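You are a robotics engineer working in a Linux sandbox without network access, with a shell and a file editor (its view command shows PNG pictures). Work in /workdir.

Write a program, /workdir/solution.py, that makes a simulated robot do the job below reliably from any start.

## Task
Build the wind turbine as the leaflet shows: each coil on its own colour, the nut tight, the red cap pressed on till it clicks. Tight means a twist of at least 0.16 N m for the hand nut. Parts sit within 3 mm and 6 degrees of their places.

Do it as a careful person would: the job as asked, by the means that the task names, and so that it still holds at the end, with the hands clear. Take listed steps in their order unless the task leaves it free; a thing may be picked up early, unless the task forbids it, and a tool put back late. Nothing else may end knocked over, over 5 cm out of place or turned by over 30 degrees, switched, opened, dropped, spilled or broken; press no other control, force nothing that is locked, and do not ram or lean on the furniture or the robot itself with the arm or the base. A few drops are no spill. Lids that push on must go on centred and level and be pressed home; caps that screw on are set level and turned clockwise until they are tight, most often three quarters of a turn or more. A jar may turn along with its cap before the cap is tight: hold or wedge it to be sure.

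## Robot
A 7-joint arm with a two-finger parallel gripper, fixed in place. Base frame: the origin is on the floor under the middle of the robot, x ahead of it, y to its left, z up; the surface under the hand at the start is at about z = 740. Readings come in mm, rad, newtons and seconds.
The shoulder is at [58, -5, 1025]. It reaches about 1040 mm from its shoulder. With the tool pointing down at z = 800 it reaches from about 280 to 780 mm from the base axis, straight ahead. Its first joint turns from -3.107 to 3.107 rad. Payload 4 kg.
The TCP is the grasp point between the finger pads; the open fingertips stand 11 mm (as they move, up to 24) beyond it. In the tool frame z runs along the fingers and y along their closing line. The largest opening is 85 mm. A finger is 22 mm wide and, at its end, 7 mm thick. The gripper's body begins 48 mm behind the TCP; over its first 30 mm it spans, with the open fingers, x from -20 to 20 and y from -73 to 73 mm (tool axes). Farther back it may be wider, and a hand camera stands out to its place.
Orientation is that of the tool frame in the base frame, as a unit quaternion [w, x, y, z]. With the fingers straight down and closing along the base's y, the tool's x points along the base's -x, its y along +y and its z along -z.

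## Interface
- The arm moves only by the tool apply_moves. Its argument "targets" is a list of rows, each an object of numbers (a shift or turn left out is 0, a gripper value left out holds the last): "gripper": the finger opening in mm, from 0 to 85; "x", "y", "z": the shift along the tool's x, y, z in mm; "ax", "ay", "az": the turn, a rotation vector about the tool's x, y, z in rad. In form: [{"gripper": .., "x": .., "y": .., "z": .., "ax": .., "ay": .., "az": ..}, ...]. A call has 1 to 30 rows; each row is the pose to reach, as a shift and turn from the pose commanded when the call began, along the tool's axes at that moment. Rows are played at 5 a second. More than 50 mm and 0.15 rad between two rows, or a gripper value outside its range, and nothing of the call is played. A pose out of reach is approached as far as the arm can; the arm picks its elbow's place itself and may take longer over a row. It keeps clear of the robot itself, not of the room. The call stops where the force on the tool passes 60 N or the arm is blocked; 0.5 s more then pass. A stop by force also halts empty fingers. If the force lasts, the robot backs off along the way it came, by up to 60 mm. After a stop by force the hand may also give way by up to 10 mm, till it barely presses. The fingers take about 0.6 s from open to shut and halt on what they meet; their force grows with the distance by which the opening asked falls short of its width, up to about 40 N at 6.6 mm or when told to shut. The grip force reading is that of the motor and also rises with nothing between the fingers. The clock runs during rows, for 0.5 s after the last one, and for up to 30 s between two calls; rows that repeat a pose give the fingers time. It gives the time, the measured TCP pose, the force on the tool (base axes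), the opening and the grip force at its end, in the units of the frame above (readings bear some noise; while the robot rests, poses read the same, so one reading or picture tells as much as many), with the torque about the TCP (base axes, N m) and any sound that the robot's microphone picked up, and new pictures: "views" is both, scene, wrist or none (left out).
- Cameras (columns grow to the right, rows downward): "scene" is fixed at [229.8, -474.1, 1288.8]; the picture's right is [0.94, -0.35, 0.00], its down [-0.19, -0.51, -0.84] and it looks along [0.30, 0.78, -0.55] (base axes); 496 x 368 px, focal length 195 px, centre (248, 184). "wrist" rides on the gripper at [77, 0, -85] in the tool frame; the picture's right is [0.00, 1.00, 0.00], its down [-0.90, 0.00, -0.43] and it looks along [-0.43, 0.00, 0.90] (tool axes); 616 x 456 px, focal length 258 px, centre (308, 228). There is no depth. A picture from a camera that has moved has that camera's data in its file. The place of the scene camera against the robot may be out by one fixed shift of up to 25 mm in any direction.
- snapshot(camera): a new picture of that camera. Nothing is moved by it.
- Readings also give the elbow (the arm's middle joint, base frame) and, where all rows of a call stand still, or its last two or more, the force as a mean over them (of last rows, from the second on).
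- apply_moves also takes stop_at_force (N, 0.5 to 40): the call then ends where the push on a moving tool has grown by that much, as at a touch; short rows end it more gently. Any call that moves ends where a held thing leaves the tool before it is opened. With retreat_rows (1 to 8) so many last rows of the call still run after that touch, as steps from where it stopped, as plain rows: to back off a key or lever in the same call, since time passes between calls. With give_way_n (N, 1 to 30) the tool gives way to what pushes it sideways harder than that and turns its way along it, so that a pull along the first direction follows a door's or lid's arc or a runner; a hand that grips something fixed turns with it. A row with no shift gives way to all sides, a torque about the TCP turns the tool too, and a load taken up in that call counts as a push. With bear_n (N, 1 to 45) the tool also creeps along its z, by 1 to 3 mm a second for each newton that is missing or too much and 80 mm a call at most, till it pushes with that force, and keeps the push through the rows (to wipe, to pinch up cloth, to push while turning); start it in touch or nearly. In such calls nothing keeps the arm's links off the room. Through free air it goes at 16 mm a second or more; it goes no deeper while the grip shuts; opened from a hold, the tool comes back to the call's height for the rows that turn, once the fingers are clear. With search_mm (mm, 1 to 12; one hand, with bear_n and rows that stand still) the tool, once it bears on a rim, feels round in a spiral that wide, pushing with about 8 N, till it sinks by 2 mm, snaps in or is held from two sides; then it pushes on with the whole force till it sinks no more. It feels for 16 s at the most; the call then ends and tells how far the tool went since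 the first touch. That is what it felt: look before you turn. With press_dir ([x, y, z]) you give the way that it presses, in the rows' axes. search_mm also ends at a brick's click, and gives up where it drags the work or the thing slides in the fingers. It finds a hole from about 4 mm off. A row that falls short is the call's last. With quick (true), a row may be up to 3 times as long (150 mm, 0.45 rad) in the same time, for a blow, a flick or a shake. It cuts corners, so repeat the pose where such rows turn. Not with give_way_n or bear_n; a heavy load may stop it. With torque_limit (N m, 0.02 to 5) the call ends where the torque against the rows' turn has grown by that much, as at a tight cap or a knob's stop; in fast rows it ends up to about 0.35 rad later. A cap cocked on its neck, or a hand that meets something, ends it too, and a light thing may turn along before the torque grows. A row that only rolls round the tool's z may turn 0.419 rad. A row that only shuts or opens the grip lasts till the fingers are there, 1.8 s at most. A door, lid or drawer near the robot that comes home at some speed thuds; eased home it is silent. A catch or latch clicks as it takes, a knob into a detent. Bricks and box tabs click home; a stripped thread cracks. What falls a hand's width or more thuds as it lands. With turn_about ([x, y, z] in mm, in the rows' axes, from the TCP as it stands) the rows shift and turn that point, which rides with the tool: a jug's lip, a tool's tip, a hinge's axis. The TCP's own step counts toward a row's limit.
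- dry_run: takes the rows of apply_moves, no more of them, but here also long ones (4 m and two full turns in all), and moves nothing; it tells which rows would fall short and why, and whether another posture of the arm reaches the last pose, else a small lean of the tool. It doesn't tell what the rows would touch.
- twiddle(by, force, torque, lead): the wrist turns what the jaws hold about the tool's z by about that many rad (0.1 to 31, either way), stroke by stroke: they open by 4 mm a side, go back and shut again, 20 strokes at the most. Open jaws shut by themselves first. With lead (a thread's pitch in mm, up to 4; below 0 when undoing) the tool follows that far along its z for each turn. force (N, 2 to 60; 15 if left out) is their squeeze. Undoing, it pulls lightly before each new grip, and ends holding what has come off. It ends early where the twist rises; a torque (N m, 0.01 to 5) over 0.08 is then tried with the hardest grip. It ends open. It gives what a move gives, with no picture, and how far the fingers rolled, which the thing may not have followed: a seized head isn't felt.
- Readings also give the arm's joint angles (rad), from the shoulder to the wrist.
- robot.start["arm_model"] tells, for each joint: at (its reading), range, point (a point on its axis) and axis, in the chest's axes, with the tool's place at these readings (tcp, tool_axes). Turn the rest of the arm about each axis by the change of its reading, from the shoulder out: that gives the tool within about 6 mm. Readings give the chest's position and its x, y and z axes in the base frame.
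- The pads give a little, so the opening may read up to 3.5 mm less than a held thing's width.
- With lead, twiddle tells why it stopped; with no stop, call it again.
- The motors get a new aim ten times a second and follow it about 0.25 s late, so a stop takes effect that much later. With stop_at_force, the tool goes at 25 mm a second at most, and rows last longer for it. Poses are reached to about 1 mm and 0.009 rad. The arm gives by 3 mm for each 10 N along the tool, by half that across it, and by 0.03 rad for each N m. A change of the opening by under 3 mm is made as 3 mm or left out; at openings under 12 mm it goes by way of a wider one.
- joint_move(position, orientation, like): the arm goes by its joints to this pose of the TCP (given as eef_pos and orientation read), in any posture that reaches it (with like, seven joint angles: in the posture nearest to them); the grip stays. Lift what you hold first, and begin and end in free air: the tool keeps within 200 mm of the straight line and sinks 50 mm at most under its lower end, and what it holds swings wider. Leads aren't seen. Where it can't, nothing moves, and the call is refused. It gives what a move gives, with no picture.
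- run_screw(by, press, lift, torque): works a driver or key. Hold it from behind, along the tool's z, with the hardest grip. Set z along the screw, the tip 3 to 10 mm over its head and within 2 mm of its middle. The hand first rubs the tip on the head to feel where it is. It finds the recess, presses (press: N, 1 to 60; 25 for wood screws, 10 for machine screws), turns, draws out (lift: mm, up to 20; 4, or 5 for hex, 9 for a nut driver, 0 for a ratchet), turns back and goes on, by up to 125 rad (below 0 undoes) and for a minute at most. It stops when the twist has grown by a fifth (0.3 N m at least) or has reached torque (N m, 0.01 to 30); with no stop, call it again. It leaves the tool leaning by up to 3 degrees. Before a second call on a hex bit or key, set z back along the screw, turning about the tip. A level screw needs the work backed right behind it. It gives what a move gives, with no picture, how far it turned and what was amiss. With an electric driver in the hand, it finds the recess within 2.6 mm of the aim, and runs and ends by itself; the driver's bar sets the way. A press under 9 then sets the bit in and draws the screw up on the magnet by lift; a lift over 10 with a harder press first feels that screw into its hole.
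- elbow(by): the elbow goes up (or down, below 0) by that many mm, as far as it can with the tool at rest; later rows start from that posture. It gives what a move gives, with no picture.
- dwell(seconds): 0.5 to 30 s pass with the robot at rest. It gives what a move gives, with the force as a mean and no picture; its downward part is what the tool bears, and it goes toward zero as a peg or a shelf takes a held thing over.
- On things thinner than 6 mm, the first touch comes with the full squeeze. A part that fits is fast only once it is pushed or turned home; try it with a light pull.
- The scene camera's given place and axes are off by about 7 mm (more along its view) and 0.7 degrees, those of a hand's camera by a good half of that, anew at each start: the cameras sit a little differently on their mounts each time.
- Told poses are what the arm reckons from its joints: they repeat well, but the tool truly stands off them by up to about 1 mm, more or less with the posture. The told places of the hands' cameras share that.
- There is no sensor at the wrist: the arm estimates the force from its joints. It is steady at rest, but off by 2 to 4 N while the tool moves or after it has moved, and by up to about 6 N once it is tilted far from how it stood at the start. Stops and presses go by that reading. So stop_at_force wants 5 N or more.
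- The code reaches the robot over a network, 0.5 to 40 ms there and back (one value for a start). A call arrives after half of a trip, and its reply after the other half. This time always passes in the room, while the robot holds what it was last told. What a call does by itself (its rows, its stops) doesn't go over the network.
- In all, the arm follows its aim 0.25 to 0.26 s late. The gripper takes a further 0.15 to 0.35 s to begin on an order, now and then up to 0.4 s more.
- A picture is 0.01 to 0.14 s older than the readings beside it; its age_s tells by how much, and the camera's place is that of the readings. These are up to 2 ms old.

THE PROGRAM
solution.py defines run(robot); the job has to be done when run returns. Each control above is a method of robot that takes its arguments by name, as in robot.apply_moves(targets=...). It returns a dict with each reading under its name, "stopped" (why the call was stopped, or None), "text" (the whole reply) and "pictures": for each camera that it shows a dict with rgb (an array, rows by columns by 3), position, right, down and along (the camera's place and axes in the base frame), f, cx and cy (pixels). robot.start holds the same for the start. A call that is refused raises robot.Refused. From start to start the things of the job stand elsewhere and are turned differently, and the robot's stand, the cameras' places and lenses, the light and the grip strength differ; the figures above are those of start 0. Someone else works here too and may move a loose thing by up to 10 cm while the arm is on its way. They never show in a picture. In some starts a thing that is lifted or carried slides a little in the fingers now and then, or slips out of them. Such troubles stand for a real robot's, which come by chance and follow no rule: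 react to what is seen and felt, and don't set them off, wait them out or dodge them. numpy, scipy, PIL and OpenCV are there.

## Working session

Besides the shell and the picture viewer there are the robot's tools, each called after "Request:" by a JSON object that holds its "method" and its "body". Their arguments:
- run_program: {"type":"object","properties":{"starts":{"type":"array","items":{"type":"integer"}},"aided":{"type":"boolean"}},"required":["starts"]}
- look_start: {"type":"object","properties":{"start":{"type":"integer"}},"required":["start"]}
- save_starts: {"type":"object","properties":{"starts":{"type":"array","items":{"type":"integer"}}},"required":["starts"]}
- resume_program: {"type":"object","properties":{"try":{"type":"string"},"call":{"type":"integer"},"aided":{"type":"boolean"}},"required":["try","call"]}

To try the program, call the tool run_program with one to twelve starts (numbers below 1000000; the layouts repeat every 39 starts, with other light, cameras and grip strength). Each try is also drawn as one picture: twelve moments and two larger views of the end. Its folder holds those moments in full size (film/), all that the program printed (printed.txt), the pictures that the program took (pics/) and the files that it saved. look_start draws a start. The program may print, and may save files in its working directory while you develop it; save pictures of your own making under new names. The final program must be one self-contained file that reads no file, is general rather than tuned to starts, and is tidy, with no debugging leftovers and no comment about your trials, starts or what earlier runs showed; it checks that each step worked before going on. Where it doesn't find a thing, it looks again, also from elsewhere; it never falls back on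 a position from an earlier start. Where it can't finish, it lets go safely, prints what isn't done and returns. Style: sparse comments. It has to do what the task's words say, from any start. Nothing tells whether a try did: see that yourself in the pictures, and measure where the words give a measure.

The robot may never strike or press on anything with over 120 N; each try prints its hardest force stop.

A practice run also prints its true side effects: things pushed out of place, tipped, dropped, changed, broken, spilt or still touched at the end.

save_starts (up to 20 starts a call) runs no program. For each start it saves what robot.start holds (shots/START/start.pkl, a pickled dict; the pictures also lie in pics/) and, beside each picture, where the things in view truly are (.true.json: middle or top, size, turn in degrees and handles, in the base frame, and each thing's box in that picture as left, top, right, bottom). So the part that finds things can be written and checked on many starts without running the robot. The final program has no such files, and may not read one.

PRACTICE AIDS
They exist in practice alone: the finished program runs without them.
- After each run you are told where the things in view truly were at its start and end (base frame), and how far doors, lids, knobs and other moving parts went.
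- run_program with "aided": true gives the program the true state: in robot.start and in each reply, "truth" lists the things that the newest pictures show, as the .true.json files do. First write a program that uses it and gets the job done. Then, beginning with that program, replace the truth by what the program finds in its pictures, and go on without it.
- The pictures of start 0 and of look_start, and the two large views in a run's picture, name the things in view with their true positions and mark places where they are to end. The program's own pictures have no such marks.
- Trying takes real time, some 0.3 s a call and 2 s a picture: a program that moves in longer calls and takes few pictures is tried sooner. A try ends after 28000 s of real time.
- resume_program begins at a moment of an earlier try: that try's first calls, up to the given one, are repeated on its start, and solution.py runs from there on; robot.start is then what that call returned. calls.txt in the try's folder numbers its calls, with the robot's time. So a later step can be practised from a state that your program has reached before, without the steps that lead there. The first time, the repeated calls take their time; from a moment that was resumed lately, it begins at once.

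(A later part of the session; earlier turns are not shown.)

```bash
cd /workdir; sed -n 420,920p solution.py
```

```text
    if not len(uv):
        return np.zeros(uv.shape[:-1])
    where = np.float32(uv).reshape(len(uv), -1, 2)
    values = cv2.remap(image, where, None, cv2.INTER_LINEAR, borderMode=cv2.BORDER_REPLICATE)
    return values.reshape(uv.shape[:-1] + image.shape[2:])


class View:
    """A wrist picture, with the tool's pose and the camera's mounting error applied."""

    def __init__(self, picture, opening, mount, gains):
        axes = np.c_[picture["right"], picture["down"], picture["along"]]
        self.told = frame(picture["position"], Rotation.from_matrix(axes).as_matrix())
        self.tool = self.told @ inv(LENS)
        self.f, self.centre = picture["f"], np.array([picture["cx"], picture["cy"]]) - 0.5
        self.opening = opening
        self.rgb = cv2.GaussianBlur(picture["rgb"].astype(np.float32), (0, 0), 0.6)
        self.tint(gains)
        self.remount(mount)

    def tint(self, gains):
        self.rgb *= np.float32(gains)
        self.channels = [self.rgb @ np.float32(weights) for weights in CHANNELS.values()]
        self.glare = np.clip((self.rgb.min(2) - 155) / 25, 0, 1)

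    def remount(self, mount):
        self.pose = self.told @ frame(mount[:3], rot(mount[3:] / 100))
        self.eye = self.pose[:3, 3]

    def project(self, points):
        local = (points - self.eye) @ self.pose[:3, :3]
        return self.f * local[..., :2] / np.maximum(local[..., 2:], 1.0) + self.centre

    def shows(self, points, margin=1.2, beyond=False):
        """Whether points lie in the picture and clear of the hand (or, with beyond, of its backdrop too)."""
        uv = self.project(points)
        inside = ((uv > 3) & (uv < np.array(self.rgb.shape[1::-1]) - 4)).all(-1)
        back = inv(self.tool)
        eye = carry(back, self.eye)
        d = carry(back, points) - eye
        d[abs(d) < 1e-6] = 1e-6
        for lo, hi in hand_boxes(self.opening):
            a, b = (lo - margin - eye) / d, (hi + margin - eye) / d
            enter, leave = np.minimum(a, b).max(-1), np.maximum(a, b).min(-1)
            inside &= ~((enter < leave) & (leave > 0) & (beyond | (enter < 1)))
        return inside

    def edges(self, shape, pose, others=()):
        """The shape's visible edge points (own frame), their picture normals, channels and signs."""
        eye = carry(inv(pose), self.eye)
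        points, normals, tags = (shape.fallen if tilt_of(pose) > FALLEN else shape).edges(eye)
        world, outline = carry(pose, points), tags[:, 2] > 0
        seen = self.shows(world, beyond=outline) & ~ray_hits_cylinders(eye, points, shape.solids, outline)
        for thing in others:
            if gap(thing.at, pose[:3, 3]) < 300:
                alike = outline & (thing.shape is shape)
                seen &= ~ray_hits_cylinders(self.eye, world, thing.cylinders() + [0, 0, 1.5, 0, 0.5], alike)
        across = unit(normals @ pose[:3, :3].T @ self.pose[:3, :2])
        return points[seen], across[seen], tags[seen, 0].astype(int), tags[seen, 1]

    def contrast(self, uv, across, channel, sign, width=0.75):
        """The step across each edge; uv has a row of trial places for each edge point."""
        uv, across = np.float32(uv), np.float32(across)[:, None]
        inner, outer, step = uv - across * width, uv + across * width, np.zeros(uv.shape[:-1], np.float32)
        for c in np.unique(channel):
            k = channel == c
            step[k] = sample(self.channels[c], inner[k]) - sample(self.channels[c], outer[k])
        # Sunlight bleaches a colour; any contrast will do then.
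        glare = sample(self.glare, inner - 1.2 * across) * ((channel > 0) & (sign > 0))[:, None]
        if (k := glare.any(1)).any():
            change = np.linalg.norm(sample(self.rgb, inner[k]) - sample(self.rgb, outer[k]), axis=-1)
            step[k] += glare[k] * (change - step[k])
        return np.where(sign[:, None] == 0, abs(step), step * np.float32(sign)[:, None])

    def match(self, shape, pose, others, reach):
        """Pairs the shape's edge points with edges of the picture within reach pixels."""
        points, across, channel, sign = self.edges(shape, pose, others)
        uv, t = self.project(carry(pose, points)), np.arange(-reach, reach + 0.01, 0.25)
        step = self.contrast(uv[:, None] + across[:, None] * t[:, None], across, channel, sign)
        best = (step * (1 - 0.3 * (t / reach) ** 2)).argmax(1) if len(uv) else np.zeros(0, int)
        k, i = np.clip(best, 1, len(t) - 2), np.arange(len(uv))
        before, peak, after = step[i, k - 1], step[i, k], step[i, k + 1]
        offset = t[k] + 0.25 * np.clip((before - after) / (2 * (before - 2 * peak + after) - 1e-6), -1, 1)
        good = (best == k) & (peak > 4)
        weight = np.minimum(peak[good] / 15, 1)
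        return Match(self, points[good], (uv + across * offset[:, None])[good], across[good], weight, len(uv))


class Match(namedtuple("Match", "view points targets across weight visible")):
    def errors(self, pose):
        return ((self.view.project(carry(pose, self.points)) - self.targets) * self.across).sum(1)

    def met(self, pose):
        return (self.weight * (abs(self.errors(pose)) < 0.9)).sum()


Fit = namedtuple("Fit", "pose quality count")
ON_TABLE = (30, 30, 0, 0, 0, 1)


def better(likely, other):
    return other if other.quality > likely.quality + 0.15 else likely


def nudged(pose, x):
    return frame(pose[:3, 3] + x[:3], rot(x[3:]) @ pose[:3, :3])


def agreement(views, shape, pose, others, shifts, width=1.3):
    """For each shift of a pose, how many of its edge points meet an edge; and how many are in sight."""
    score, count = np.zeros(len(shifts)), 0
    for view in views:
        points, across, channel, sign = view.edges(shape, pose, others)
        uv = view.project(carry(pose, points)[:, None] + shifts)
        score += np.tanh(view.contrast(uv, across, channel, sign, width) / 25).sum(0)
        count += len(points)
    return score, count


def search(views, shape, pose, others=(), span=6.0, turn=0.0, step=1.0, axes=np.eye(3)):
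    """The best pose round a guess, on a grid of shifts along two of the axes and turns about the third."""
    ticks = [np.arange(-int(s / step), int(s / step) + 1) * step for s in np.broadcast_to(span, 2)]
    shifts = np.array(list(itertools.product(*ticks, [0]))) @ axes.T
    notch = 1.3 * step / shape.radius
    best = (-np.inf, pose)
    for a in sorted(np.arange(-int(turn / notch), int(turn / notch) + 1) * notch, key=abs):
        trial = nudged(pose, np.r_[0, 0, 0, axes[:, 2] * a])
        score, _ = agreement(views, shape, trial, others, shifts)
        if score.max() > best[0]:
            best = (score.max(), shifted(trial, shifts[score.argmax()]))
    return best[1]


def refine(views, shape, guess, others=(), freedom=ON_TABLE, reaches=(3.5, 2, 1.5), axes=np.eye(3)):
    """Fits a shape's edges; freedom is how far it may be off along the axes and about them."""
    freedom = np.array(freedom, float)
    freedom[5] *= shape.period is not None or axes[:, 2] @ guess[:3, 2] < np.cos(FALLEN)
    free = np.eye(6)[freedom > 0] * freedom @ np.kron(np.eye(2), axes.T)
    x = np.zeros(len(free))
    for reach in reaches:
        matches = [view.match(shape, nudged(guess, x @ free), others, reach) for view in views]
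        if sum(len(m.points) for m in matches) < 8:
            return Fit(guess, 0.0, sum(m.visible for m in matches))
        for _ in range(2):
            pose = nudged(guess, x @ free)
            weights = [m.weight / np.hypot(1, m.errors(pose) / (0.35 * reach)) for m in matches]

            def residuals(x):
                moved = nudged(guess, x @ free)
                return np.concatenate([m.errors(moved) * w for m, w in zip(matches, weights)] + [1.5 * x])

            x = least_squares(residuals, x, max_nfev=6).x
    pose, count = nudged(guess, x @ free), sum(m.visible for m in matches)
    return Fit(pose, sum(m.met(pose) for m in matches) / count, count)


def colour_fits(views, kind, pose):
    """Whether a coil or the cover has its colour, by the most colourful spots in and round its bore."""
    if not (kind.endswith("coil") or kind == "cover disc"):
        return True
    spots = polar(np.arange(1, 15, 1.5)[:, None], np.arange(12) * 30 * DEG, SHAPES[kind].height)
    points = carry(pose, spots.reshape(-1, 3))
    rgb = np.vstack([sample(v.rgb, v.project(points[v.shows(points, 3)])).reshape(-1, 3) for v in views])
    weights = np.ptp(rgb, axis=1) ** 4
    red, green, blue = weights @ rgb / (weights.sum() + 1)
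    colour = "blue" if blue > red else "yellow" if green - blue > 0.6 * (red - green) else "red"
    return red - blue > 60 if kind == "cover disc" else kind.startswith(colour)


def find_pegs(views, kind, pose):
    """Of the poses that look alike but for the pegs or the pin, the one at which the pictures show these."""
    if kind == "magnet disc":
        pegs = [polar(r, a, z) for r in (INNER_PEGS, OUTER_PEGS) for a in THIRDS for z in (11, 14, 17)]
        poses = [pose @ flat([0, 0, 0], k * 30 * DEG) for k in range(4)]
    elif kind == "pegged disc":
        pegs = [polar(INNER_PEGS, a + SHAPES[kind].pegs, z) for a in THIRDS for z in (8, 11, 14)]
        poses = [pose, pose @ flat([0, 0, 0], 60 * DEG)]
    elif kind == "scoop" and tilt_of(pose) > FALLEN:
        pegs = [polar(SCOOP_ARC, 0.0, z) for z in (64, 66, 68)]
        poses = [pose, pose @ frame(UP * SCOOP_HEIGHT, rot([0, np.pi, 0]))]
    else:
        return pose
    pegs = (np.array(pegs)[:, None] + polar(1.5, THIRDS)).reshape(-1, 3)
    body = SHAPES[kind].solids[SHAPES[kind].solids[:, 2] != 3]
    slopes = [np.hypot(*np.gradient(v.channels[0])) for v in views]

    def roughness(trial):
        points, values = carry(trial, pegs), [0.0]
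        for view, slope in zip(views, slopes):
            hidden = ray_hits_cylinders(carry(inv(trial), view.eye), pegs, body + [0, 0, 2, 0, 2], False)
            values += list(np.log1p(sample(slope, view.project(points[view.shows(points, 4) & ~hidden]))))
        return np.mean(values)

    return max(poses, key=roughness)


def calibrate(views, base, mount, height_freedom):
    """The camera's mounting error and the base's pose that best explain views of it, and the worst view's fit."""
    shape, x = SHAPES["base"], np.r_[mount, np.zeros(4)]

    def apply(x):
        for view in views:
            view.remount(x[:6])
        return nudged(base, np.r_[x[6:8], x[8] * height_freedom, 0, 0, x[9] / 100])

    for reach in (3.5, 2.5, 1.5):
        pose = apply(x)
        starts = [search([v], shape, pose, (), 14, step=2) if reach > 3 else pose for v in views]
        matches = [v.match(shape, start, (), reach) for v, start in zip(views, starts)]

        def residuals(x):
            moved = apply(x)
            return np.concatenate([m.errors(moved) * m.weight for m in matches] + [x[:9] * 0.1])

        x = least_squares(residuals, x, loss="soft_l1", f_scale=0.4).x
    pose = apply(x)
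    return x[:6], pose, min((m.met(pose) / m.visible for m in matches if m.visible > 60), default=0)


# ---------------------------------------------------------------- finding things on the table

CELL, CORNER, CELLS = 1.5, np.array([180.0, -720.0]), (600, 1060)


def turned(probes, limit, step):
    """Trials of a set of probes in several turns; a probe is a stronger point, a weaker point and a channel."""
    return [(probes, a * DEG) for a in range(0, limit, step)]


def ringed(*sets):
    """A trial for each set of rings; a ring is a stronger radius, a weaker radius and a channel."""
    return [([(polar(strong, a), polar(weak, a), channel)
              for strong, weak, channel in rings for a in np.arange(16) * np.pi / 8], 0.0) for rings in sets]


# For each kind: the height at which to look, and the trials; a second set of rings is for a sunlit part.
PROBES = {
    "base": (BASE_TOP, turned([(seat_offset(k) + polar(17, a), seat_offset(k) + polar(28, a), COLOURS[k % 3])
                               for k in range(6) for a in k * 60 * DEG + np.arange(4) * np.pi / 2], 180, 6)),
    "scoop": (45, turned([(polar(27, a), polar(r, a), "teal") for r in (15, 39) for a in np.linspace(0, np.pi, 9)]
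                         + [(polar(27, a), polar(27, b), "teal") for a, b in ((0, -0.6), (np.pi, np.pi + 0.6))],
                         360, 12)),
    "magnet disc": (6, ringed([(90, 80, "light"), (92, 68, "light")])),
    "pegged disc": (5, ringed([(80, 90, "light"), (68, 92, "light")])),
    "cover disc": (5, ringed([(80, 90, "warm")], [(78, 96, "yellow")])),
    "bearing": (12, ringed([(13.6, 10.2, "light"), (6.9, 10.2, "light")])),
    "bush": (10, ringed([(8.5, 14.5, "yellow"), (8.5, 14.5, "warm")])),
    "nut": (13, ringed([(23, 13.5, "light"), (8, 1.5, "light")])),
    "cap": (10, ringed([(6, 15, "red")])),
    **{c + " coil": (16, ringed([(14.5, 22, c), (10, 2, c)], [(10, 2, "light"), (2, 30, c)])) for c in COLOURS}}


class Chart:
    """Views laid over each other on a level grid, leaving out the hand and the built parts."""

    def __init__(self, views, table, built=()):
        self.views, self.table, self.layers = views, table, {}
        self.masks = [self.weights(view, built) for view in views]

    def weights(self, view, built):
        """Per pixel: most where the table is seen steeply."""
        rows, columns = view.rgb.shape[:2]
        uv = np.stack(np.meshgrid(np.arange(2, columns, 4), np.arange(2, rows, 4)), -1) - 0.5
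        rays = unit(np.dstack([(uv - view.centre) / view.f, np.ones(uv.shape[:2])])) @ view.pose[:3, :3].T
        weight = view.shows(view.eye + 400 * rays, margin=5) * np.maximum(-rays[..., 2], 0) ** 4
        for thing in built:
            cylinders = thing.cylinders() + [0, 0, 2, 0, 0]
            cylinders = cylinders[cylinders[:, 4] > self.table + 1]
            weight *= ~ray_hits_cylinders(view.eye, view.eye + rays.reshape(-1, 3) * 900, cylinders,
                                          False).reshape(weight.shape)
        return cv2.resize(weight.astype(np.float32), (columns, rows), interpolation=cv2.INTER_NEAREST)

    def warp(self, view, image, height):
        K = np.array([[view.f, 0, view.centre[0]], [0, view.f, view.centre[1]], [0, 0, 1]])
        plane = np.c_[[0, CELL, 0], [CELL, 0, 0], np.r_[CORNER, self.table + height] - view.eye]
        H = K @ view.pose[:3, :3].T @ plane
        ahead = H[2, 0] * np.arange(CELLS[1]) + H[2, 1] * np.arange(CELLS[0])[:, None] + H[2, 2] > 0
        return cv2.warpPerspective(image, H, CELLS[::-1], flags=cv2.INTER_LINEAR | cv2.WARP_INVERSE_MAP) * ahead

    def layer(self, channel, height):
        if (channel, height) not in self.layers:
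            total, weight = np.zeros(CELLS, np.float32), np.full(CELLS, 1e-4, np.float32)
            for view, mask in zip(self.views, self.masks):
                total += self.warp(view, view.channels[CHANNEL_INDEX[channel]] * mask, height)
                weight += self.warp(view, mask, height)
            self.layers[channel, height] = np.where(weight > 0.02, total / weight, np.float32(np.nan))
        return self.layers[channel, height]

    def value(self, channel, height, point):
        return sample(self.layer(channel, height), ((point[:2] - CORNER) / CELL)[None, ::-1])[0]

    def candidates(self, kind):
        """Poses on the table at which a kind's probes answer, with their scores, the best first."""
        (height, trials), pad = PROBES[kind], 66
        layers = {c: np.pad(self.layer(c, height), pad, constant_values=np.nan)
                  for c in {p[2] for probes, _ in trials for p in probes}}

        def moved(channel, offset):
            i, j = np.round(offset[:2] / CELL).astype(int) + pad
            return layers[channel][i:i + CELLS[0], j:j + CELLS[1]]

        best, yaw = np.zeros(CELLS, np.float32), np.zeros(CELLS)
        for probes, turn in trials:
            R, score = rot(UP * turn), np.zeros(CELLS, np.float32)
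            for strong, weak, channel in probes:
                step = moved(channel, R @ strong) - moved(channel, R @ weak)
                score += np.fmin(np.fmax(step, -25), 25 + 0.1 * np.fmax(step, 0)) / (25 * len(probes))
            yaw[score > best] = turn
            best = np.maximum(best, score)
        while best.max() > 0.2:
            i, j = np.unravel_index(best.argmax(), CELLS)
            yield flat(np.r_[CORNER + CELL * np.array([i, j]), self.table], yaw[i, j]), best[i, j]
            cv2.circle(best, (int(j), int(i)), int(SHAPES[kind].radius / CELL), 0, -1)

    def best_views(self, point, count=3):
        seeing = [v for v in self.views if v.shows(point + UP * 10, margin=5)]
        return sorted(seeing, key=lambda v: gap(v.eye, point))[:count]

    def examine(self, kind, guess, others):
        shape, views = SHAPES[kind], self.best_views(guess[:3, 3])
        if not views:
            return Fit(guess, 0.0, 0)
        turn = {"scoop": 14, "base": 6}.get(kind, 60 if shape.period else 0)
        guess = search(views, shape, guess, others, 4.5, turn * DEG, 1.5)
        fit = refine(views, shape, guess, others, reaches=(2, 1.5))
        if not colour_fits(views, kind, fit.pose):
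            return fit._replace(quality=0.0)
        pose = find_pegs(views, kind, fit.pose)
        return fit if np.allclose(pose, fit.pose) else refine(views, shape, pose, others, reaches=(2, 1.5))

    def find(self, wanted, known, least=0.5):
        """Up to the wanted number of each kind, best fits first, clear of what is known."""
        things = list(known)
        for group in (["base"], ["cover disc"], ["magnet disc", "pegged disc"], ["scoop"],
                      [c + " coil" for c in COLOURS] + ["bearing", "bush", "cap"], ["nut"]):
            fits = []
            for kind in filter(wanted.get, group):
                clear = (c for c in self.candidates(kind) if not any(overlap(Thing(kind, c[0]), t) for t in things))
                for guess, score in itertools.islice(clear, wanted[kind] + 5):
                    fit = self.examine(kind, guess, things)
                    fits.append((fit.quality * min(score, 1), Thing(kind, fit.pose)))
            left = dict(wanted)
            for merit, thing in sorted(fits, key=lambda f: -f[0]):
                if merit > least and left[thing.kind] and not any(overlap(thing, t) for t in things):
                    left[thing.kind] -= 1
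                    things.append(thing)
        return things[len(known):]

    def stub_behind(self, base):
        """Whether the black stub on the base's rim is on the side of its -x."""
        ahead, behind = (self.value("light", 12, carry(base.pose, np.array([x, 0, 0]))) for x in (93, -93))
        return behind < ahead

    def clutter(self, things):
        """Points on whatever else stands on or behind the table, and the cells of bare table."""
        bare = np.zeros(CELLS, bool)
        for view, mask in zip(self.views, self.masks):
            bare |= self.warp(view, table_pixels(view, mask > 0.05).astype(np.float32), 0) > 0.5
        bare = bare.astype(np.uint8)
        for thing in things:
            i, j = ((thing.at[:2] - CORNER) / CELL).astype(int)
            cv2.circle(bare, (int(j), int(i)), int((thing.shape.radius + 14) / CELL), 1, -1)
        bare = patches(cv2.morphologyEx(opened(bare, 5), cv2.MORPH_CLOSE, disk(17)), 30000) > 0
        depth = distance_transform_edt(~bare)[::8, ::8] * CELL
        behind = np.maximum.accumulate(bare, 0)[::8, ::8] & (depth > 3) & (depth < 200)
        tops = self.table + np.minimum(10 + 1.7 * depth[behind], 270)
        return np.c_[CORNER + 8 * CELL * np.argwhere(behind), tops], bare


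def disk(radius):
    return cv2.getStructuringElement(cv2.MORPH_ELLIPSE, (2 * radius + 1,) * 2)


def opened(mask, radius):
    return cv2.morphologyEx(mask.astype(np.uint8), cv2.MORPH_OPEN, disk(radius))


def patches(mask, area):
    _, labels, stats, _ = cv2.connectedComponentsWithStats(mask)
    return ((labels > 0) & (stats[labels, cv2.CC_STAT_AREA] > area)).astype(np.uint8)


def table_pixels(view, valid):
    """Where a picture shows wide, even patches of grey; sunlight tints them a little."""
    rgb = cv2.blur(view.rgb, (4, 4))
    light, upper = rgb.mean(2), slice(len(rgb) // 2)
    tint = (np.ptp(rgb, axis=2) - 2) / (light + 1)
    level = np.percentile(light[upper][tint[upper] < 0.1], 30)
    even = valid & (light > 0.58 * level) & (np.hypot(*np.gradient(light)) < 1 + 0.015 * light)
    grey = tint < np.interp(light / level, (1, 1.5), (0.1, 0.22))
    return cv2.dilate(patches(opened(even & grey, 3), 5000), disk(6))


def overlap(a, b):
    if gap(a.at, b.at) > a.shape.radius + b.shape.radius:
        return False
    p, q = a.cylinders(), b.cylinders()
    apart = np.linalg.norm(p[:, None, :2] - q[:, :2], axis=-1) - p[:, None, 2] - q[:, 2]
    apart = np.maximum(apart, np.maximum(p[:, None, 3] - q[:, 4], q[:, 3] - p[:, None, 4]))
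    return apart.min() < -3 or (a.kind == b.kind and np.linalg.norm(a.at - b.at) < 20)


def white_balance(views, table):
    """Gains that make the table grey, with a brightness of 130."""
    points = np.array([(x, y, table) for x in range(420, 780, 10) for y in range(-400, 600, 10)], float)
    colours = []
    for view in views:
        u, v = view.project(points[view.shows(points, margin=5)]).astype(int).T
        colours.append(view.rgb[v, u])
    colours = np.concatenate(colours) + 1
    tint = np.median(colours / colours.mean(1, keepdims=True), 0)
    return 130 / tint / np.median(colours.mean(1))


# ---------------------------------------------------------------- finding a part that has fallen

def grid(*ticks):
    return np.array(list(itertools.product(*ticks)), float)


def resting(kind, tilts, turns=24):
    """Poses of a part at these tilts, with its middle over the origin and its lowest point level with that."""
    poses = []
    for tilt in tilts:
        pose = frame([0, 0, 0], rot([tilt * DEG, 0, 0])) @ frame(-UP * SHAPES[kind].height / 2)
        pose = raised(pose, -Thing(kind, pose).bottom)
        count = turns if abs(tilt) == 90 else 24 if tilt or kind == "scoop" else 1
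        poses += [flat([0, 0, 0], k * 15 * DEG) @ pose for k in range(count)]
    return poses


def scan(views, kind, tilts, points, others, width):
    """For each resting pose, its best merit over the points and the pose at that point; the best come first."""
    centre, found = points.mean(0), []
    for pose in resting(kind, tilts, 24 if kind == "cap" else 12):
        score, count = agreement(views, SHAPES[kind], shifted(pose, centre), others, points - centre, width)
        found.append((score.max() / (count + 30), shifted(pose, points[score.argmax()])))
    return sorted(found, key=lambda f: -f[0])


def suspects(chart, kind, things, bare, near):
    """Things on the table or on a plate that may be the part; first those that look it, and are near a point."""
    shape, found = SHAPES[kind], []
    tilts = (0, 90) if shape.radius < 20 else (0, 90, -90) if kind == "scoop" else (0, 7)
    ticks = np.arange(-30, 30, 2 if shape.radius < 20 else 3)
    plates = [t for t in things if t.shape.radius > 80]
    plates = [t for t in plates if not t.built] + [t for t in plates if t.built][-1:]
    tiles = [*(np.r_[CORNER + 30, chart.table] + 60 * grid(range(15), range(26), [0])),
             *(t.at + d for t in plates for d in grid((-60, 0, 60), (-60, 0, 60), [t.shape.thickness]))]
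    for centre in tiles:
        points = centre + grid(ticks, ticks, [0])
        free = bare[tuple(((points[:, :2] - CORNER) / CELL).astype(int).clip(0, np.array(CELLS) - 1).T)]
        for t in things:
            if -30 < centre[2] - t.at[2] < (4 if t.shape.radius > 80 else t.shape.height - 11):
                free &= np.linalg.norm((points - t.middle)[:, :2], axis=1) > t.shape.radius
        if free.any() and (views := chart.best_views(centre)):
            merit, pose = scan(views, kind, tilts, points[free], [t for t in things if t.built], 1.3)[0]
            found.append((merit - min(gap(centre, near) / 2500, 0.15), Thing(kind, pose)))
    ranked = [thing for _, thing in sorted(found, key=lambda f: -f[0])]
    return [t for k, t in enumerate(ranked[:20]) if all(gap(t.middle, u.middle) > shape.radius for u in ranked[:k])]


def settled(part, levels):
    """The pose of a part if it stood or lay flat on the nearest of some levels."""
    tilt, middle = tilt_of(part.pose), part.middle
    line = unit(np.cross(UP, part.pose[:3, 2]))
    pose = frame(middle, rot(line * -wrap(tilt, np.pi / 2))) @ frame(-middle) @ part.pose
    bottom = Thing(part.kind, pose).bottom
    return raised(pose, min(levels - bottom, key=abs))


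def fit_stray(views, guess, others, table):
    """Fits a part that may lie, lean or stand on something, near a guess."""
    kind, shape, fits = guess.kind, guess.shape, []
    tilts = {"scoop": (0, 20, -20, 75, -75, 90, -90), "cap": (0, 25, 65, 90, 135, 170)}.get(
        kind, (0, 25, 45, 65, 90) if shape.radius < 20 else (0, 5, 10))
    points = np.r_[guess.middle[:2], guess.bottom] + grid(range(-10, 11, 2), range(-10, 11, 2), range(-8, 17, 4))
    for pose in [guess.pose] + [pose for _, pose in scan(views, kind, tilts, points, others, 2.2)[:5]]:
        for reaches in ((5, 3.5), (2.5, 1.5)):
            if kind.endswith("disc"):
                pose = search(views, shape, pose, others, 0, 60 * DEG, axes=pose[:3, :3])
            fit = refine(views, shape, pose, others, (5, 5, 5, 0.3, 0.3, 0.3), reaches, pose[:3, :3])
            pose = fit.pose
        fits.append(fit)
    free = max(fits, key=lambda f: f.quality - (Thing(kind, f.pose).bottom < table - 3))
    levels = np.array([table] + [t.at[2] + t.shape.thickness for t in others
                                 if t.shape.radius > 80 and gap(t.at, guess.middle) < 95])
    fit = better(refine(views, shape, settled(Thing(kind, free.pose), levels), others), free)
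    return fit._replace(pose=find_pegs(views, kind, fit.pose))


# ---------------------------------------------------------------- moving

GIVE = 0.3  # mm per newton along the tool


class Arm:
    """Moves the tool to poses in the base frame and keeps track of the commanded one."""

    def __init__(self, robot):
        self.robot, self.bias, self.heard = robot, np.eye(4), ""
```

```bash
cd /workdir; sed -n 920,1420p solution.py
```

```text
        self.robot, self.bias, self.heard = robot, np.eye(4), ""
        self.note(robot.start)
        self.aim = self.pose.copy()

    def note(self, reply):
        w, x, y, z = reply["orientation"]
        self.reply, self.opening = reply, reply["grip_width"]
        self.force = np.array(reply["ft_force"])
        self.heard += str(reply.get("heard") or "")
        self.pose = frame(reply["eef_pos"] + self.bias[:3, 3],
                          self.bias[:3, :3] @ Rotation.from_quat([x, y, z, w]).as_matrix())

    def settle(self, reply, aim=None):
        self.note(reply)
        short = bool(reply["stopped"]) or "out of reach" in reply["text"]
        if aim is None or short:
            self.aim = self.pose.copy()
        else:
            # The arm lands with some scatter round what was commanded, so small errors count only a little.
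            error = np.r_[(self.pose - aim)[:3, 3], rotvec(self.pose[:3, :3] @ aim[:3, :3].T)]
            share = 1.0 if np.linalg.norm(error[:3]) > 2.5 else 0.15
            self.aim = nudged(aim, error * share * (np.linalg.norm(self.force) < 4.5))
        return not short

    def play(self, poses, opening=None, **options):
        """Runs through the poses, a row each; tells whether the last was reached."""
        for start in range(0, len(poses), 30):
            chunk, rows = poses[start:start + 30], []
            for pose in chunk:
                step = inv(self.aim) @ pose
                values = np.r_[step[:3, 3], rotvec(step[:3, :3])]
                rows.append(dict(zip(("x", "y", "z", "ax", "ay", "az"), values.tolist())))
                if opening is not None:
                    rows[-1]["gripper"] = float(opening)
            if not self.settle(self.robot.apply_moves(targets=rows, **options), chunk[-1]):
                return False
        return True

    def line(self, goal, step=25.0, rest=0, **options):
        return self.play(steps(self.aim, goal, step, 0.12) + [goal] * rest, **options)

    def rise(self, by, **options):
        return self.line(raised(self.aim, by), **options)

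    def grip(self, opening):
        self.play([self.aim] * 3, max(opening, 0))

    def bear(self, force, **options):
        """Presses straight down with a force, then eases off."""
        down = (-self.aim[2, :3]).tolist()
        self.settle(self.robot.apply_moves(targets=[{}] * 6, bear_n=force, press_dir=down, **options))
        rest, self.aim = self.aim, raised(self.aim, -GIVE * max(self.force[2], 0))
        self.line(rest)

    def roll(self, by, opening, sink=0.0, **options):
        """Sets the grip, then turns about the tool's z; tells how far, and whether all the way."""
        start, before = raised(self.aim, -sink), to_state(self.aim)[3]
        n = int(abs(by) / 0.41) + 1
        done = self.play([self.aim] + [start @ flat([0, 0, 0], by * k / n) for k in range(not sink, n + 1)],
                         opening, **options)
        return before - to_state(self.pose)[3], done

    def elbow_up(self, goal):
        """Goes to a pose by the joints, in the posture that the planning assumes."""
        x, y, z, w = Rotation.from_matrix(goal[:3, :3]).as_quat().tolist()
        like = posture(goal[:3, 3], goal[:3, :3])[0].tolist()
        self.settle(self.robot.joint_move(position=goal[:3, 3].tolist(), orientation=[w, x, y, z], like=like))

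    def mind_elbow(self, in_free_air):
        if in_free_air and abs(wrap(self.reply["joint angles"][2])) > 0.5 and gap(self.aim[:3, 3], SHOULDER) > 380:
            with suppress(self.robot.Refused):
                self.elbow_up(self.aim)
        if self.reply["elbow"][2] < posture(self.aim[:3, 3], self.aim[:3, :3])[2][2] - 14:
            self.note(self.robot.elbow(by=200))

    def picture(self):
        self.note(self.robot.apply_moves(targets=[{}], views="wrist"))
        return self.reply["pictures"]["wrist"]

    def adopt(self, tool):
        """Learns the readings' offset from a picture's data, which do not have it."""
        error = 0.3 * np.r_[(tool - self.pose)[:3, 3], rotvec(tool[:3, :3] @ self.pose[:3, :3].T)]
        self.bias, self.aim, self.pose = nudged(self.bias, error), nudged(self.aim, error), tool.copy()


# ---------------------------------------------------------------- planning

FAR, CRUISE, SHAFT_REACH = 30.0, 82.0, 645.0
LEANS = {"scoop": (0, 18, -18), "nut": (0,), "cap": (0,), "bush": (0, 35),
         **{c + " coil": (0, 18, -18, 35, -35) for c in COLOURS}}
ANY_LEAN = (0, -18, 35, -35, -48, -60)
Grasp = namedtuple("Grasp", "hold width opening cost")
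Plan = namedtuple("Plan", "part grasp tool seat")
Pull = namedtuple("Pull", "tool shift")


class Seat(namedtuple("Seat", "kind parent offset")):
    """A place for a part: on a built part or, without a parent, on the table."""

    @property
    def pose(self):
        return self.parent.pose @ self.offset if self.parent else self.offset

    @property
    def on_shaft(self):
        return bool(self.parent) and gap(self.offset[:3, 3], (0, 0)) < 1


def pinch(at, yaw, lean, height, width, past=None):
    """The tool pose whose pads close on the upright line through a point, their lowest corner at a height."""
    R, side = attitude(yaw, lean), 1 if lean >= 0 else -1
    offset = 11 - 7.5 * min(abs(lean) / (35 * DEG), 1.3) if past is None else 22 * np.cos(lean) - past
    return frame(at + polar(side * offset, yaw, height) - R @ [side * 11, 0, tip_length(width)], R)


def grasps(kind, leans=None):
    """The ways to hold a part, in its own frame and leaving out symmetric twins."""
    shape, found = SHAPES[kind], []
    for lean in np.array(leans or LEANS.get(kind, (35,))) * DEG:
        if kind == "scoop":
            for a, flip in itertools.product(np.arange(54, 127, 12) * DEG, (-1, 1)):
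                hold = pinch(polar(SCOOP_ARC - 1.3, a), a + flip * np.pi / 2, lean, 36, 7)
                found.append(Grasp(hold, 6 + 5 * abs(np.sin(lean)), 22, 25 * abs(lean) + 3 * abs(a - np.pi / 2)))
        elif kind.endswith("disc"):
            # The pads have to come down between the inner pegs.
            ways = [(a, 0, 0) for a in range(0, 120, 15)] if shape.pegs is None else \
                [(0, 0, 0), (-6, 0, 2), (6, 0, 2), (60, -1.3, 0)]
            for turn, shift, cost in ways if abs(lean) > 30 * DEG else ():
                yaw = turn * DEG + (shape.pegs or 0)
                hold = pinch(polar(shift, yaw), yaw + np.pi * (lean < 0), lean, shape.thickness + 5.5, 26)
                found.append(Grasp(hold, 26, 40, cost + 12 * abs(lean)))
        else:
            width = 2 * shape.radius
            found.append(Grasp(pinch(np.zeros(3), 0.0, lean, 2.5, width), width, width + 14, 12 * abs(lean)))
    return found


def side_grasps(kind):
    """The ways to hold a part that lies on its side, with the pads just clear of what it lies on."""
    radius = SHAPES[kind].radius
    width, height, past, yaws = (66.6, 28, 4.6, (-90, 90)) if kind == "scoop" else \
        (2 * radius, 1.5, min(radius - 1.8, 12), (0,))
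    return [Grasp(pinch(np.zeros(3), yaw * DEG, side * lean * DEG, height, width, past), width, width + 15,
                  abs(lean - 55) / 8) for lean in (55, 45, 65, 35, 75, 90) for side in (1, -1) for yaw in yaws]


def twins(shape, pose):
    """The poses in which a part looks the same; of a round part, one has its y level."""
    if not shape.period:
        pose = pose @ flat([0, 0, 0], np.arctan2(pose[2, 1], pose[2, 0]))
    poses = [pose]
    if tilt_of(pose) > FALLEN and shape.fallen is not shape:
        poses.append(pose @ frame(UP * shape.height, rot([np.pi, 0, 0])))
    return np.array([p @ flat([0, 0, 0], a) for p in poses for a in np.arange(0, 6.28, shape.period or 10 * DEG)])


def backed(poses):
    """Tool poses drawn back along the fingers till these are clear of the shaft."""
    return poses @ frame([0, 0, -70 if np.max(abs(heading(poses)[1])) > 0.3 else -42])


def lowest(poses, spheres):
    return (poses[:, 2, 3, None] + poses[:, 2, :3] @ spheres[:, :3].T - spheres[:, 3]).min(1)


def cylinder_gaps(points, cylinders):
    side = np.linalg.norm(points[:, None, :2] - cylinders[:, :2], axis=-1) - cylinders[:, 2]
    above = np.maximum(points[:, 2:] - cylinders[:, 4], cylinders[:, 3] - points[:, 2:])
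    return (np.hypot(side.clip(0), above.clip(0)) + np.maximum(side, above).clip(None, 0)).min(1)


def to_state(T):
    """A tool pose as radius, azimuth, height, yaw from the azimuth and lean."""
    p, (yaw, lean) = T[..., :3, 3], heading(T)
    radius = np.linalg.norm((p - SHOULDER)[..., :2], axis=-1)
    return np.stack([radius, azimuth(p), p[..., 2], wrap(yaw - azimuth(p)), lean], -1)


def to_poses(states):
    radius, az, z, yaw, lean = states.T
    poses = np.tile(np.eye(4), (len(states), 1, 1))
    poses[:, :3, 3], poses[:, :3, :3] = polar(radius, az, z) + [SHOULDER[0], 0, 0], attitude(yaw + az, lean)
    return poses


def rows_between(a, b):
    radius, az, z, yaw, lean = np.moveaxis(b - a, -1, 0)
    length = np.sqrt(radius ** 2 + z ** 2 + (np.maximum(a[..., 0], b[..., 0]) * az) ** 2)
    return np.maximum(length / 36, np.hypot(az + yaw, lean) / 0.125)


def between(a, b, density=1):
    n = int(rows_between(a, b) * density) + 1
    return a + (b - a) * (np.arange(1, n + 1) / n)[:, None]


def connect(start, goal, advance, table):
    """Grows a tree of free moves from either state till they meet; advance tells how far a move gets."""
    rng, trees = np.random.default_rng(0), ([[start]], [[goal]])
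    low, high = np.minimum(start, goal), np.maximum(start, goal)
    low = [340, low[1] - 0.3, table + 110, low[3] - 0.4, -0.4]
    high = [700, high[1] + 0.3, table + 380, high[3] + 0.4, 0.6]

    def grow(tree, target):
        branch = tree[rows_between(np.array([b[-1] for b in tree]), target).argmin()]
        tip = advance(branch[-1], target)
        if tip is not branch[-1]:
            tree.append(branch := branch + [tip])
        return branch

    for k in range(2500):
        tree, other = trees[k % 2], trees[1 - k % 2]
        if k < 6:
            target = tree[0][0] + [0, 0, 60 * (k // 2), 0, 0]
        elif rng.random() < 0.5:
            target = rng.uniform(low, high)
        else:
            target = tree[rng.integers(len(tree))][-1] + rng.normal(0, [50, 0.1, 40, 0.2, 0.12])
        branch = grow(tree, target)
        meeting = grow(other, branch[-1])
        if meeting[-1] is branch[-1]:
            return (branch + meeting[-2::-1])[::-1 if k % 2 else 1]
    raise Trouble("there is no free way for the arm")


def shorten(path, advance):
    """Cuts a path's corners where the way is free; each corner costs a pause."""
    def cost(p):
        return sum(rows_between(a, b) + 3 for a, b in zip(p, p[1:]))

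    rng, tried = np.random.default_rng(0), set()
    for _ in range(90):
        if len(path) < 3:
            break
        i, j = np.sort(rng.choice(len(path) - 1, 2, replace=False))
        s, t = rng.uniform(-1, 1, 2).clip(0)
        a, b = path[i] + s * (path[i + 1] - path[i]), path[j + 1] + t * (path[j] - path[j + 1])
        trial = path[:i + 1] + [a] * int(s > 0) + [b] * int(t > 0) + path[j + 1:]
        if cost(trial) < cost(path) - 1 and (*a, *b) not in tried:
            tried.add((*a, *b))
            path = trial if advance(a, b) is b else path
    return path


class Bench:
    """What stands on the table, and the ways round it."""

    def __init__(self, table):
        self.table, self.things, self.ever_bare = table, [], np.zeros(CELLS, bool)
        self.set_clutter(np.zeros((0, 3)), self.ever_bare)

    def set_clutter(self, tops, bare):
        columns = [tops[tops[:, 2] - d > self.table] - UP * d for d in range(0, 270, 30)]
        self.clutter, self.bare = cKDTree(np.vstack(columns + [[0, 0, 0]])), bare
        self.ever_bare |= bare

    def loose(self, kind=None):
        return [t for t in self.things if not t.built and kind in (None, t.kind)]

    def stack(self):
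        return [t for t in self.things if t.built]

    def plate(self):
        """The topmost of the base and the built discs."""
        return [t for t in self.stack() if t.shape.radius > 80][-1]

    def besides(self, *things):
        return [t for t in self.things if t not in things]

    @staticmethod
    def missing(things):
        return {kind: n - sum(t.kind == kind for t in things) for kind, n in KIT.items()}

    def add_to_stack(self, part):
        part.built = True
        self.things = self.besides(part) + [part]

    def move_stack(self, change):
        for thing in self.stack():
            thing.pose = change @ thing.pose

    def open_seats(self):
        """The seats that the leaflet's current step still has to fill."""
        stack, plate = self.stack(), self.plate()
        base, missing = stack[0], self.missing(stack)

        def vacant(seats):
            return [s for s in seats if not any(
                t.kind == s.kind and np.linalg.norm(t.at - s.pose[:3, 3]) < 10 for t in stack)]

        for colour in COLOURS:
            if missing[colour + " coil"]:
                return vacant([Seat(colour + " coil", base, flat(seat_offset(k)))
                               for k in range(6) if COLOURS[k % 3] == colour])
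        if missing["bearing"] == 2:
            return [Seat("bearing", base, flat(UP * 28))]
        if plate is base:
            return [Seat("magnet disc", base, flat(UP * 40, -90 * DEG))]
        if missing["cover disc"]:
            pegs, top = plate.shape.pegs, plate.shape.thickness
            scoops = vacant([Seat("scoop", plate, flat(polar(49, a + pegs, top), a + pegs)) for a in THIRDS])
            above = "pegged disc" if missing["pegged disc"] else "cover disc"
            return scoops or [Seat(above, plate, flat(UP * (top + SCOOP_HEIGHT), pegs))]
        return [Seat(kind, plate, flat(UP * height))
                for kind, height in (("bearing", 23), ("bush", 35), ("nut", 47), ("cap", 63)) if missing[kind]][:1]

    def clearance(self, poses, spheres, things):
        """The least gap round the arm at each pose; far below 0 where the pose is out of reach."""
        p, R = poses[:, :3, 3], poses[:, :3, :3]
        _, room, elbow, wrist = posture(p, R)
        ok, result = room >= -0.03, np.full(len(poses), -99.0)
        if not ok.any():
            return result
        forearm = wrist[:, None] + (elbow - wrist)[:, None] * np.linspace(0.15, 1, 6)[:, None]
        centres = np.concatenate([p[:, None] + spheres[:, :3] @ R.transpose(0, 2, 1), forearm], 1)[ok]
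        radii = np.broadcast_to(np.r_[spheres[:, 3], [52] * 6], centres.shape[:2])
        low = centres[..., 2] - radii
        gaps = np.minimum(low - self.table + np.where(radii < 8, 14, 0), FAR)
        for thing in things:
            radius, height, slant = thing.shape.radius, thing.shape.height, thing.slant
            near = low < thing.at[2] + height + slant * radius + FAR
            near &= np.linalg.norm(centres[..., :2] - thing.at[:2], axis=-1) - radii < radius + slant * height + FAR
            if near.any():
                gaps[near] = np.minimum(gaps[near], cylinder_gaps(centres[near], thing.cylinders()) - radii[near])
        distance = self.clutter.query(centres, distance_upper_bound=90)[0]
        result[ok] = np.minimum(gaps, distance - radii - 6).min(1)
        return result

    def worst(self, stages, spheres, things):
        """The least clearance over several stages, each an array with a pose for every option."""
        level = abs(stages[0][:, 2, 1]) < 0.36
        least = FAR * (level & (lowest(stages[0], spheres) > self.table - 0.5))
        for poses in stages:
            alive = least > 0
            if alive.any():
                least[alive] = np.minimum(least[alive], self.clearance(poses[alive], spheres, things))
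        return least

    def route(self, start, goal, spheres, things):
        """Tool poses, a row each, that lead from start to goal clear of everything and above the parts."""
        ends = np.array([start, goal])
        slack, floors = np.minimum(self.clearance(ends, spheres, things) - 1, 5), lowest(ends, spheres) - 1

        def free(poses):
            away = np.linalg.norm(poses[:, None, :2, 3] - ends[:, :2, 3], axis=-1)
            ok = lowest(poses, spheres) >= np.minimum((floors + away).min(1), self.table + CRUISE - 6)
            ok &= posture(poses[:, :3, 3], poses[:, :3, :3])[1] > -0.02
            return ok & (self.clearance(poses, spheres, things) >= np.minimum((slack + 0.25 * away).min(1), 16))

        def advance(a, b):
            states = between(a, b, 3)
            for k in range(0, len(states), 12):
                ok = free(to_poses(states[k:k + 12]))
                if not ok.all():
                    return states[k + ok.argmin() - 1] if k + ok.argmin() else a
            return b

        path = shorten(connect(*to_state(ends), advance, self.table), advance)
        rows = [s for a, b in zip(path, path[1:]) for s in [*between(a, b), b, b]]
        return list(to_poses(np.array(rows))[:-3]) + [goal]

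    def rate(self, stages, opening, things):
        """A cost for each option: low with room to spare, infinite without."""
        clear = self.worst(stages, hand_spheres(opening), things)
        room = np.min([posture(poses[:, :3, 3], poses[:, :3, :3])[1] for poses in stages], 0)
        cost = 30 / (1 + clear.clip(0, 14)) + 14 * (0.45 - room).clip(0) + 20 * abs(stages[0][:, 2, 1])
        return np.where((clear > 1) & (room > 0), cost, np.inf)

    def rate_picks(self, tools, grasp, things):
        arrival = to_poses(to_state(raised(tools, CRUISE)))
        return self.rate([tools, arrival] + [raised(tools, d) for d in (15, 35, 58)], grasp.opening, things)

    def hemmed_in(self, kind, pose):
        """Whether the finished turbine would keep the hand from a part that stands there."""
        base = self.things[0]
        tower = [base] + [Thing("cover disc", raised(base.pose, z)) for z in range(40, 174, 19)]
        return gap(pose[:3, 3], base.at) < 330 and not any(
            (self.rate_picks(twins(SHAPES[kind], pose) @ g.hold, g, tower) < 16).any() for g in grasps(kind, ANY_LEAN))

    def entry_height(self, seat):
        """How far over its seat a part has to be to come in from the side."""
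        return self.things[0].at[2] + SHAFT_TOP + 10 - seat.pose[2, 3] if seat.on_shaft else 24.0

    def rate_places(self, seats, hold, grasp, part):
        """The seats in all their equivalent turns, the tool's pose at each, and their costs."""
        seats = [seat._replace(offset=o) for seat in seats for o in twins(SHAPES[seat.kind], seat.offset)]
        tools, height = np.array([seat.pose @ hold for seat in seats]), self.entry_height(seats[0])
        stages = [raised(tools, d) for d in np.linspace(0, height, 2 + int(height / 40))]
        if seats[0].on_shaft:
            others = [t for t in self.loose() if t is not part]
            return seats, tools, self.rate(stages + [backed(tools)], grasp.opening, others)
        return seats, tools, self.rate(stages + [raised(tools, 50)], grasp.width + 8, self.besides(part))

    def plan(self, parts, seats, ways=None):
        """The part, grasp and seat that leave the most room, with a short way between them; or None."""
        best, least = None, np.inf
        for grasp, part in itertools.product(sorted(ways or grasps(seats[0].kind), key=lambda g: g.cost), parts):
            if grasp.cost > least:
                break
            tools = twins(part.shape, part.pose) @ grasp.hold
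            pick_costs = grasp.cost + self.rate_picks(tools, grasp, self.besides(part))
            if pick_costs.min() < least:
                places, ends, costs = self.rate_places(seats, grasp.hold, grasp, part)
                costs = costs + pick_costs[:, None] + 0.06 * rows_between(to_state(tools)[:, None], to_state(ends))
                i, j = np.unravel_index(costs.argmin(), costs.shape)
                if costs[i, j] < least:
                    best, least = Plan(part, grasp, tools[i], places[j]), costs[i, j]
        return best

    def plan_move(self, part, seats):
        """A plan that takes a part to one of some seats on the table, with any grasp."""
        fallen = tilt_of(part.pose) > FALLEN and part.shape.radius < 80
        ways = (side_grasps(part.kind) if fallen else []) + grasps(part.kind, ANY_LEAN)
        return self.plan([part], seats, ways) if seats else None

    def free_seats(self, part):
        """Places on the bare table within easy reach, the roomiest first."""
        edge = distance_transform_edt(self.bare)[::8, ::8].ravel() * CELL
        spots = CORNER + 8 * CELL * np.argwhere(np.ones_like(self.bare[::8, ::8]))
        room, reach = edge - 10, np.linalg.norm(spots - SHOULDER[:2], axis=1)
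        for thing in self.besides(part):
            room = np.minimum(room, np.linalg.norm(spots - thing.at[:2], axis=1) - thing.shape.radius)
        room -= part.shape.radius
        merit = np.minimum(room, 60) - 0.4 * (abs(reach - 520) - 90).clip(0)
        merit -= 0.02 * np.linalg.norm(spots - part.at[:2], axis=1)
        merit[room < 12] = -np.inf
        best = []
        while len(best) < 8 and np.isfinite(merit.max()):
            best.append(spots[merit.argmax()])
            merit[np.linalg.norm(spots - best[-1], axis=1) < 60] = -np.inf
        return [Seat(part.kind, None, flat(np.r_[spot, self.table], a))
                for spot in best for a in np.arange(0, part.shape.period or 0.1, 30 * DEG)]

    def plan_handover(self, parts, seats):
        """A plan that sets one of the parts down where it can be taken with a grasp that suits a seat."""
        for part in sorted(parts, key=lambda t: gap(t.at, SHOULDER)):
            fitting = [g for g in grasps(part.kind) if np.isfinite(self.rate_places(seats, g.hold, g, part)[2]).any()]
            spots = self.free_seats(part)
            if not (fitting and spots):
                continue
            poses = np.array([twins(part.shape, spot.pose) for spot in spots]).reshape(-1, 4, 4)
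            costs = np.min([g.cost + self.rate_picks(poses @ g.hold, g, self.besides(part)) for g in fitting], 0)
            costs = costs.reshape(len(spots), -1).min(1)
            good = [spot for spot, cost in zip(spots, costs) if cost < costs.min() + 3]
            if plan := self.plan_move(part, good):
                return plan
        return None

    def plan_clearing(self, points):
        """A plan that takes the loose part nearest to the points out of the way."""
        def distance(p):
            return min(gap(p, point) for point in points)

        for part in sorted(self.loose(), key=lambda t: distance(t.at) - t.shape.radius)[:5]:
            spots = [s for s in self.free_seats(part) if distance(s.pose[:3, 3]) > distance(part.at) + 60]
            if distance(part.at) > 1 and (plan := self.plan_move(part, spots)):
                return plan
        return None

    def plan_ahead(self, seats):
        """A plan that uses or moves a part while the stack is still low enough to get at it; or None."""
        for part in self.loose() if len(self.stack()) > 7 else ():
            if self.hemmed_in(part.kind, part.pose):
                spots = [s for s in self.free_seats(part) if not self.hemmed_in(s.kind, s.pose)]
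                plan = self.plan([part], seats) if part.kind == seats[0].kind else None
                if plan := plan or self.plan_move(part, spots):
                    return plan
        return None

    def plan_rescue(self, part):
        """A plan that stands a fallen part up on the table or, failing that, lays it where this can be done."""
        seats = self.free_seats(part)
        plan = self.plan_move(part, seats)
        if plan or not seats or tilt_of(part.pose) < FALLEN or part.shape.radius > 80:
            return plan
        lying = np.array([shifted(pose, seat.pose[:3, 3]) for seat in seats if not yaw_of(seat.pose)
                          for pose in resting(part.kind, (90, -90))])
        costs = np.min([self.rate_picks(lying @ flat([0, 0, 0], np.pi / 2 * (part.kind != "scoop")) @ g.hold, g,
                                        self.besides(part)) for g in side_grasps(part.kind) if g.cost < 1], 0)
        return self.plan_move(part, [Seat(part.kind, None, pose) for pose in lying[costs < costs.min() + 1]])

    def plan_pull(self):
        """A grip on the shaft and a free shift that bring it within the upright hand's reach; or None."""
        base, loose = self.things[0], self.loose()
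        tools = np.array([pinch(base.at, yaw, 35 * DEG, 36, 10) for yaw in np.arange(0, 6.28, 10 * DEG)])
        for length, side in itertools.product(range(10, 160, 5), (0, 15, -15, 30, -30, 45, -45)):
            shift = -polar(length, azimuth(base.at) + side * DEG)
            if gap(base.at + shift, SHOULDER) > SHAFT_REACH - 10 or any(
                    gap(base.at + shift * k, t.at) < 93 + t.shape.radius for t in loose for k in (0.5, 1)):
                continue
            ends = np.array([shifted(tool, shift) for tool in tools])
            costs = self.rate([tools, ends, backed(tools), backed(ends)], 30, loose)
            if np.isfinite(costs.min()):
                return Pull(tools[costs.argmin()], shift)
        return None

    def next_plan(self, seats):
        """A plan that fills one of the seats, or does what is needed first."""
        kind, base = seats[0].kind, self.things[0]
        for part in self.loose():
            if (part.slant > 0.02 or part.at[2] > self.table + 3) and (plan := self.plan_rescue(part)):
```

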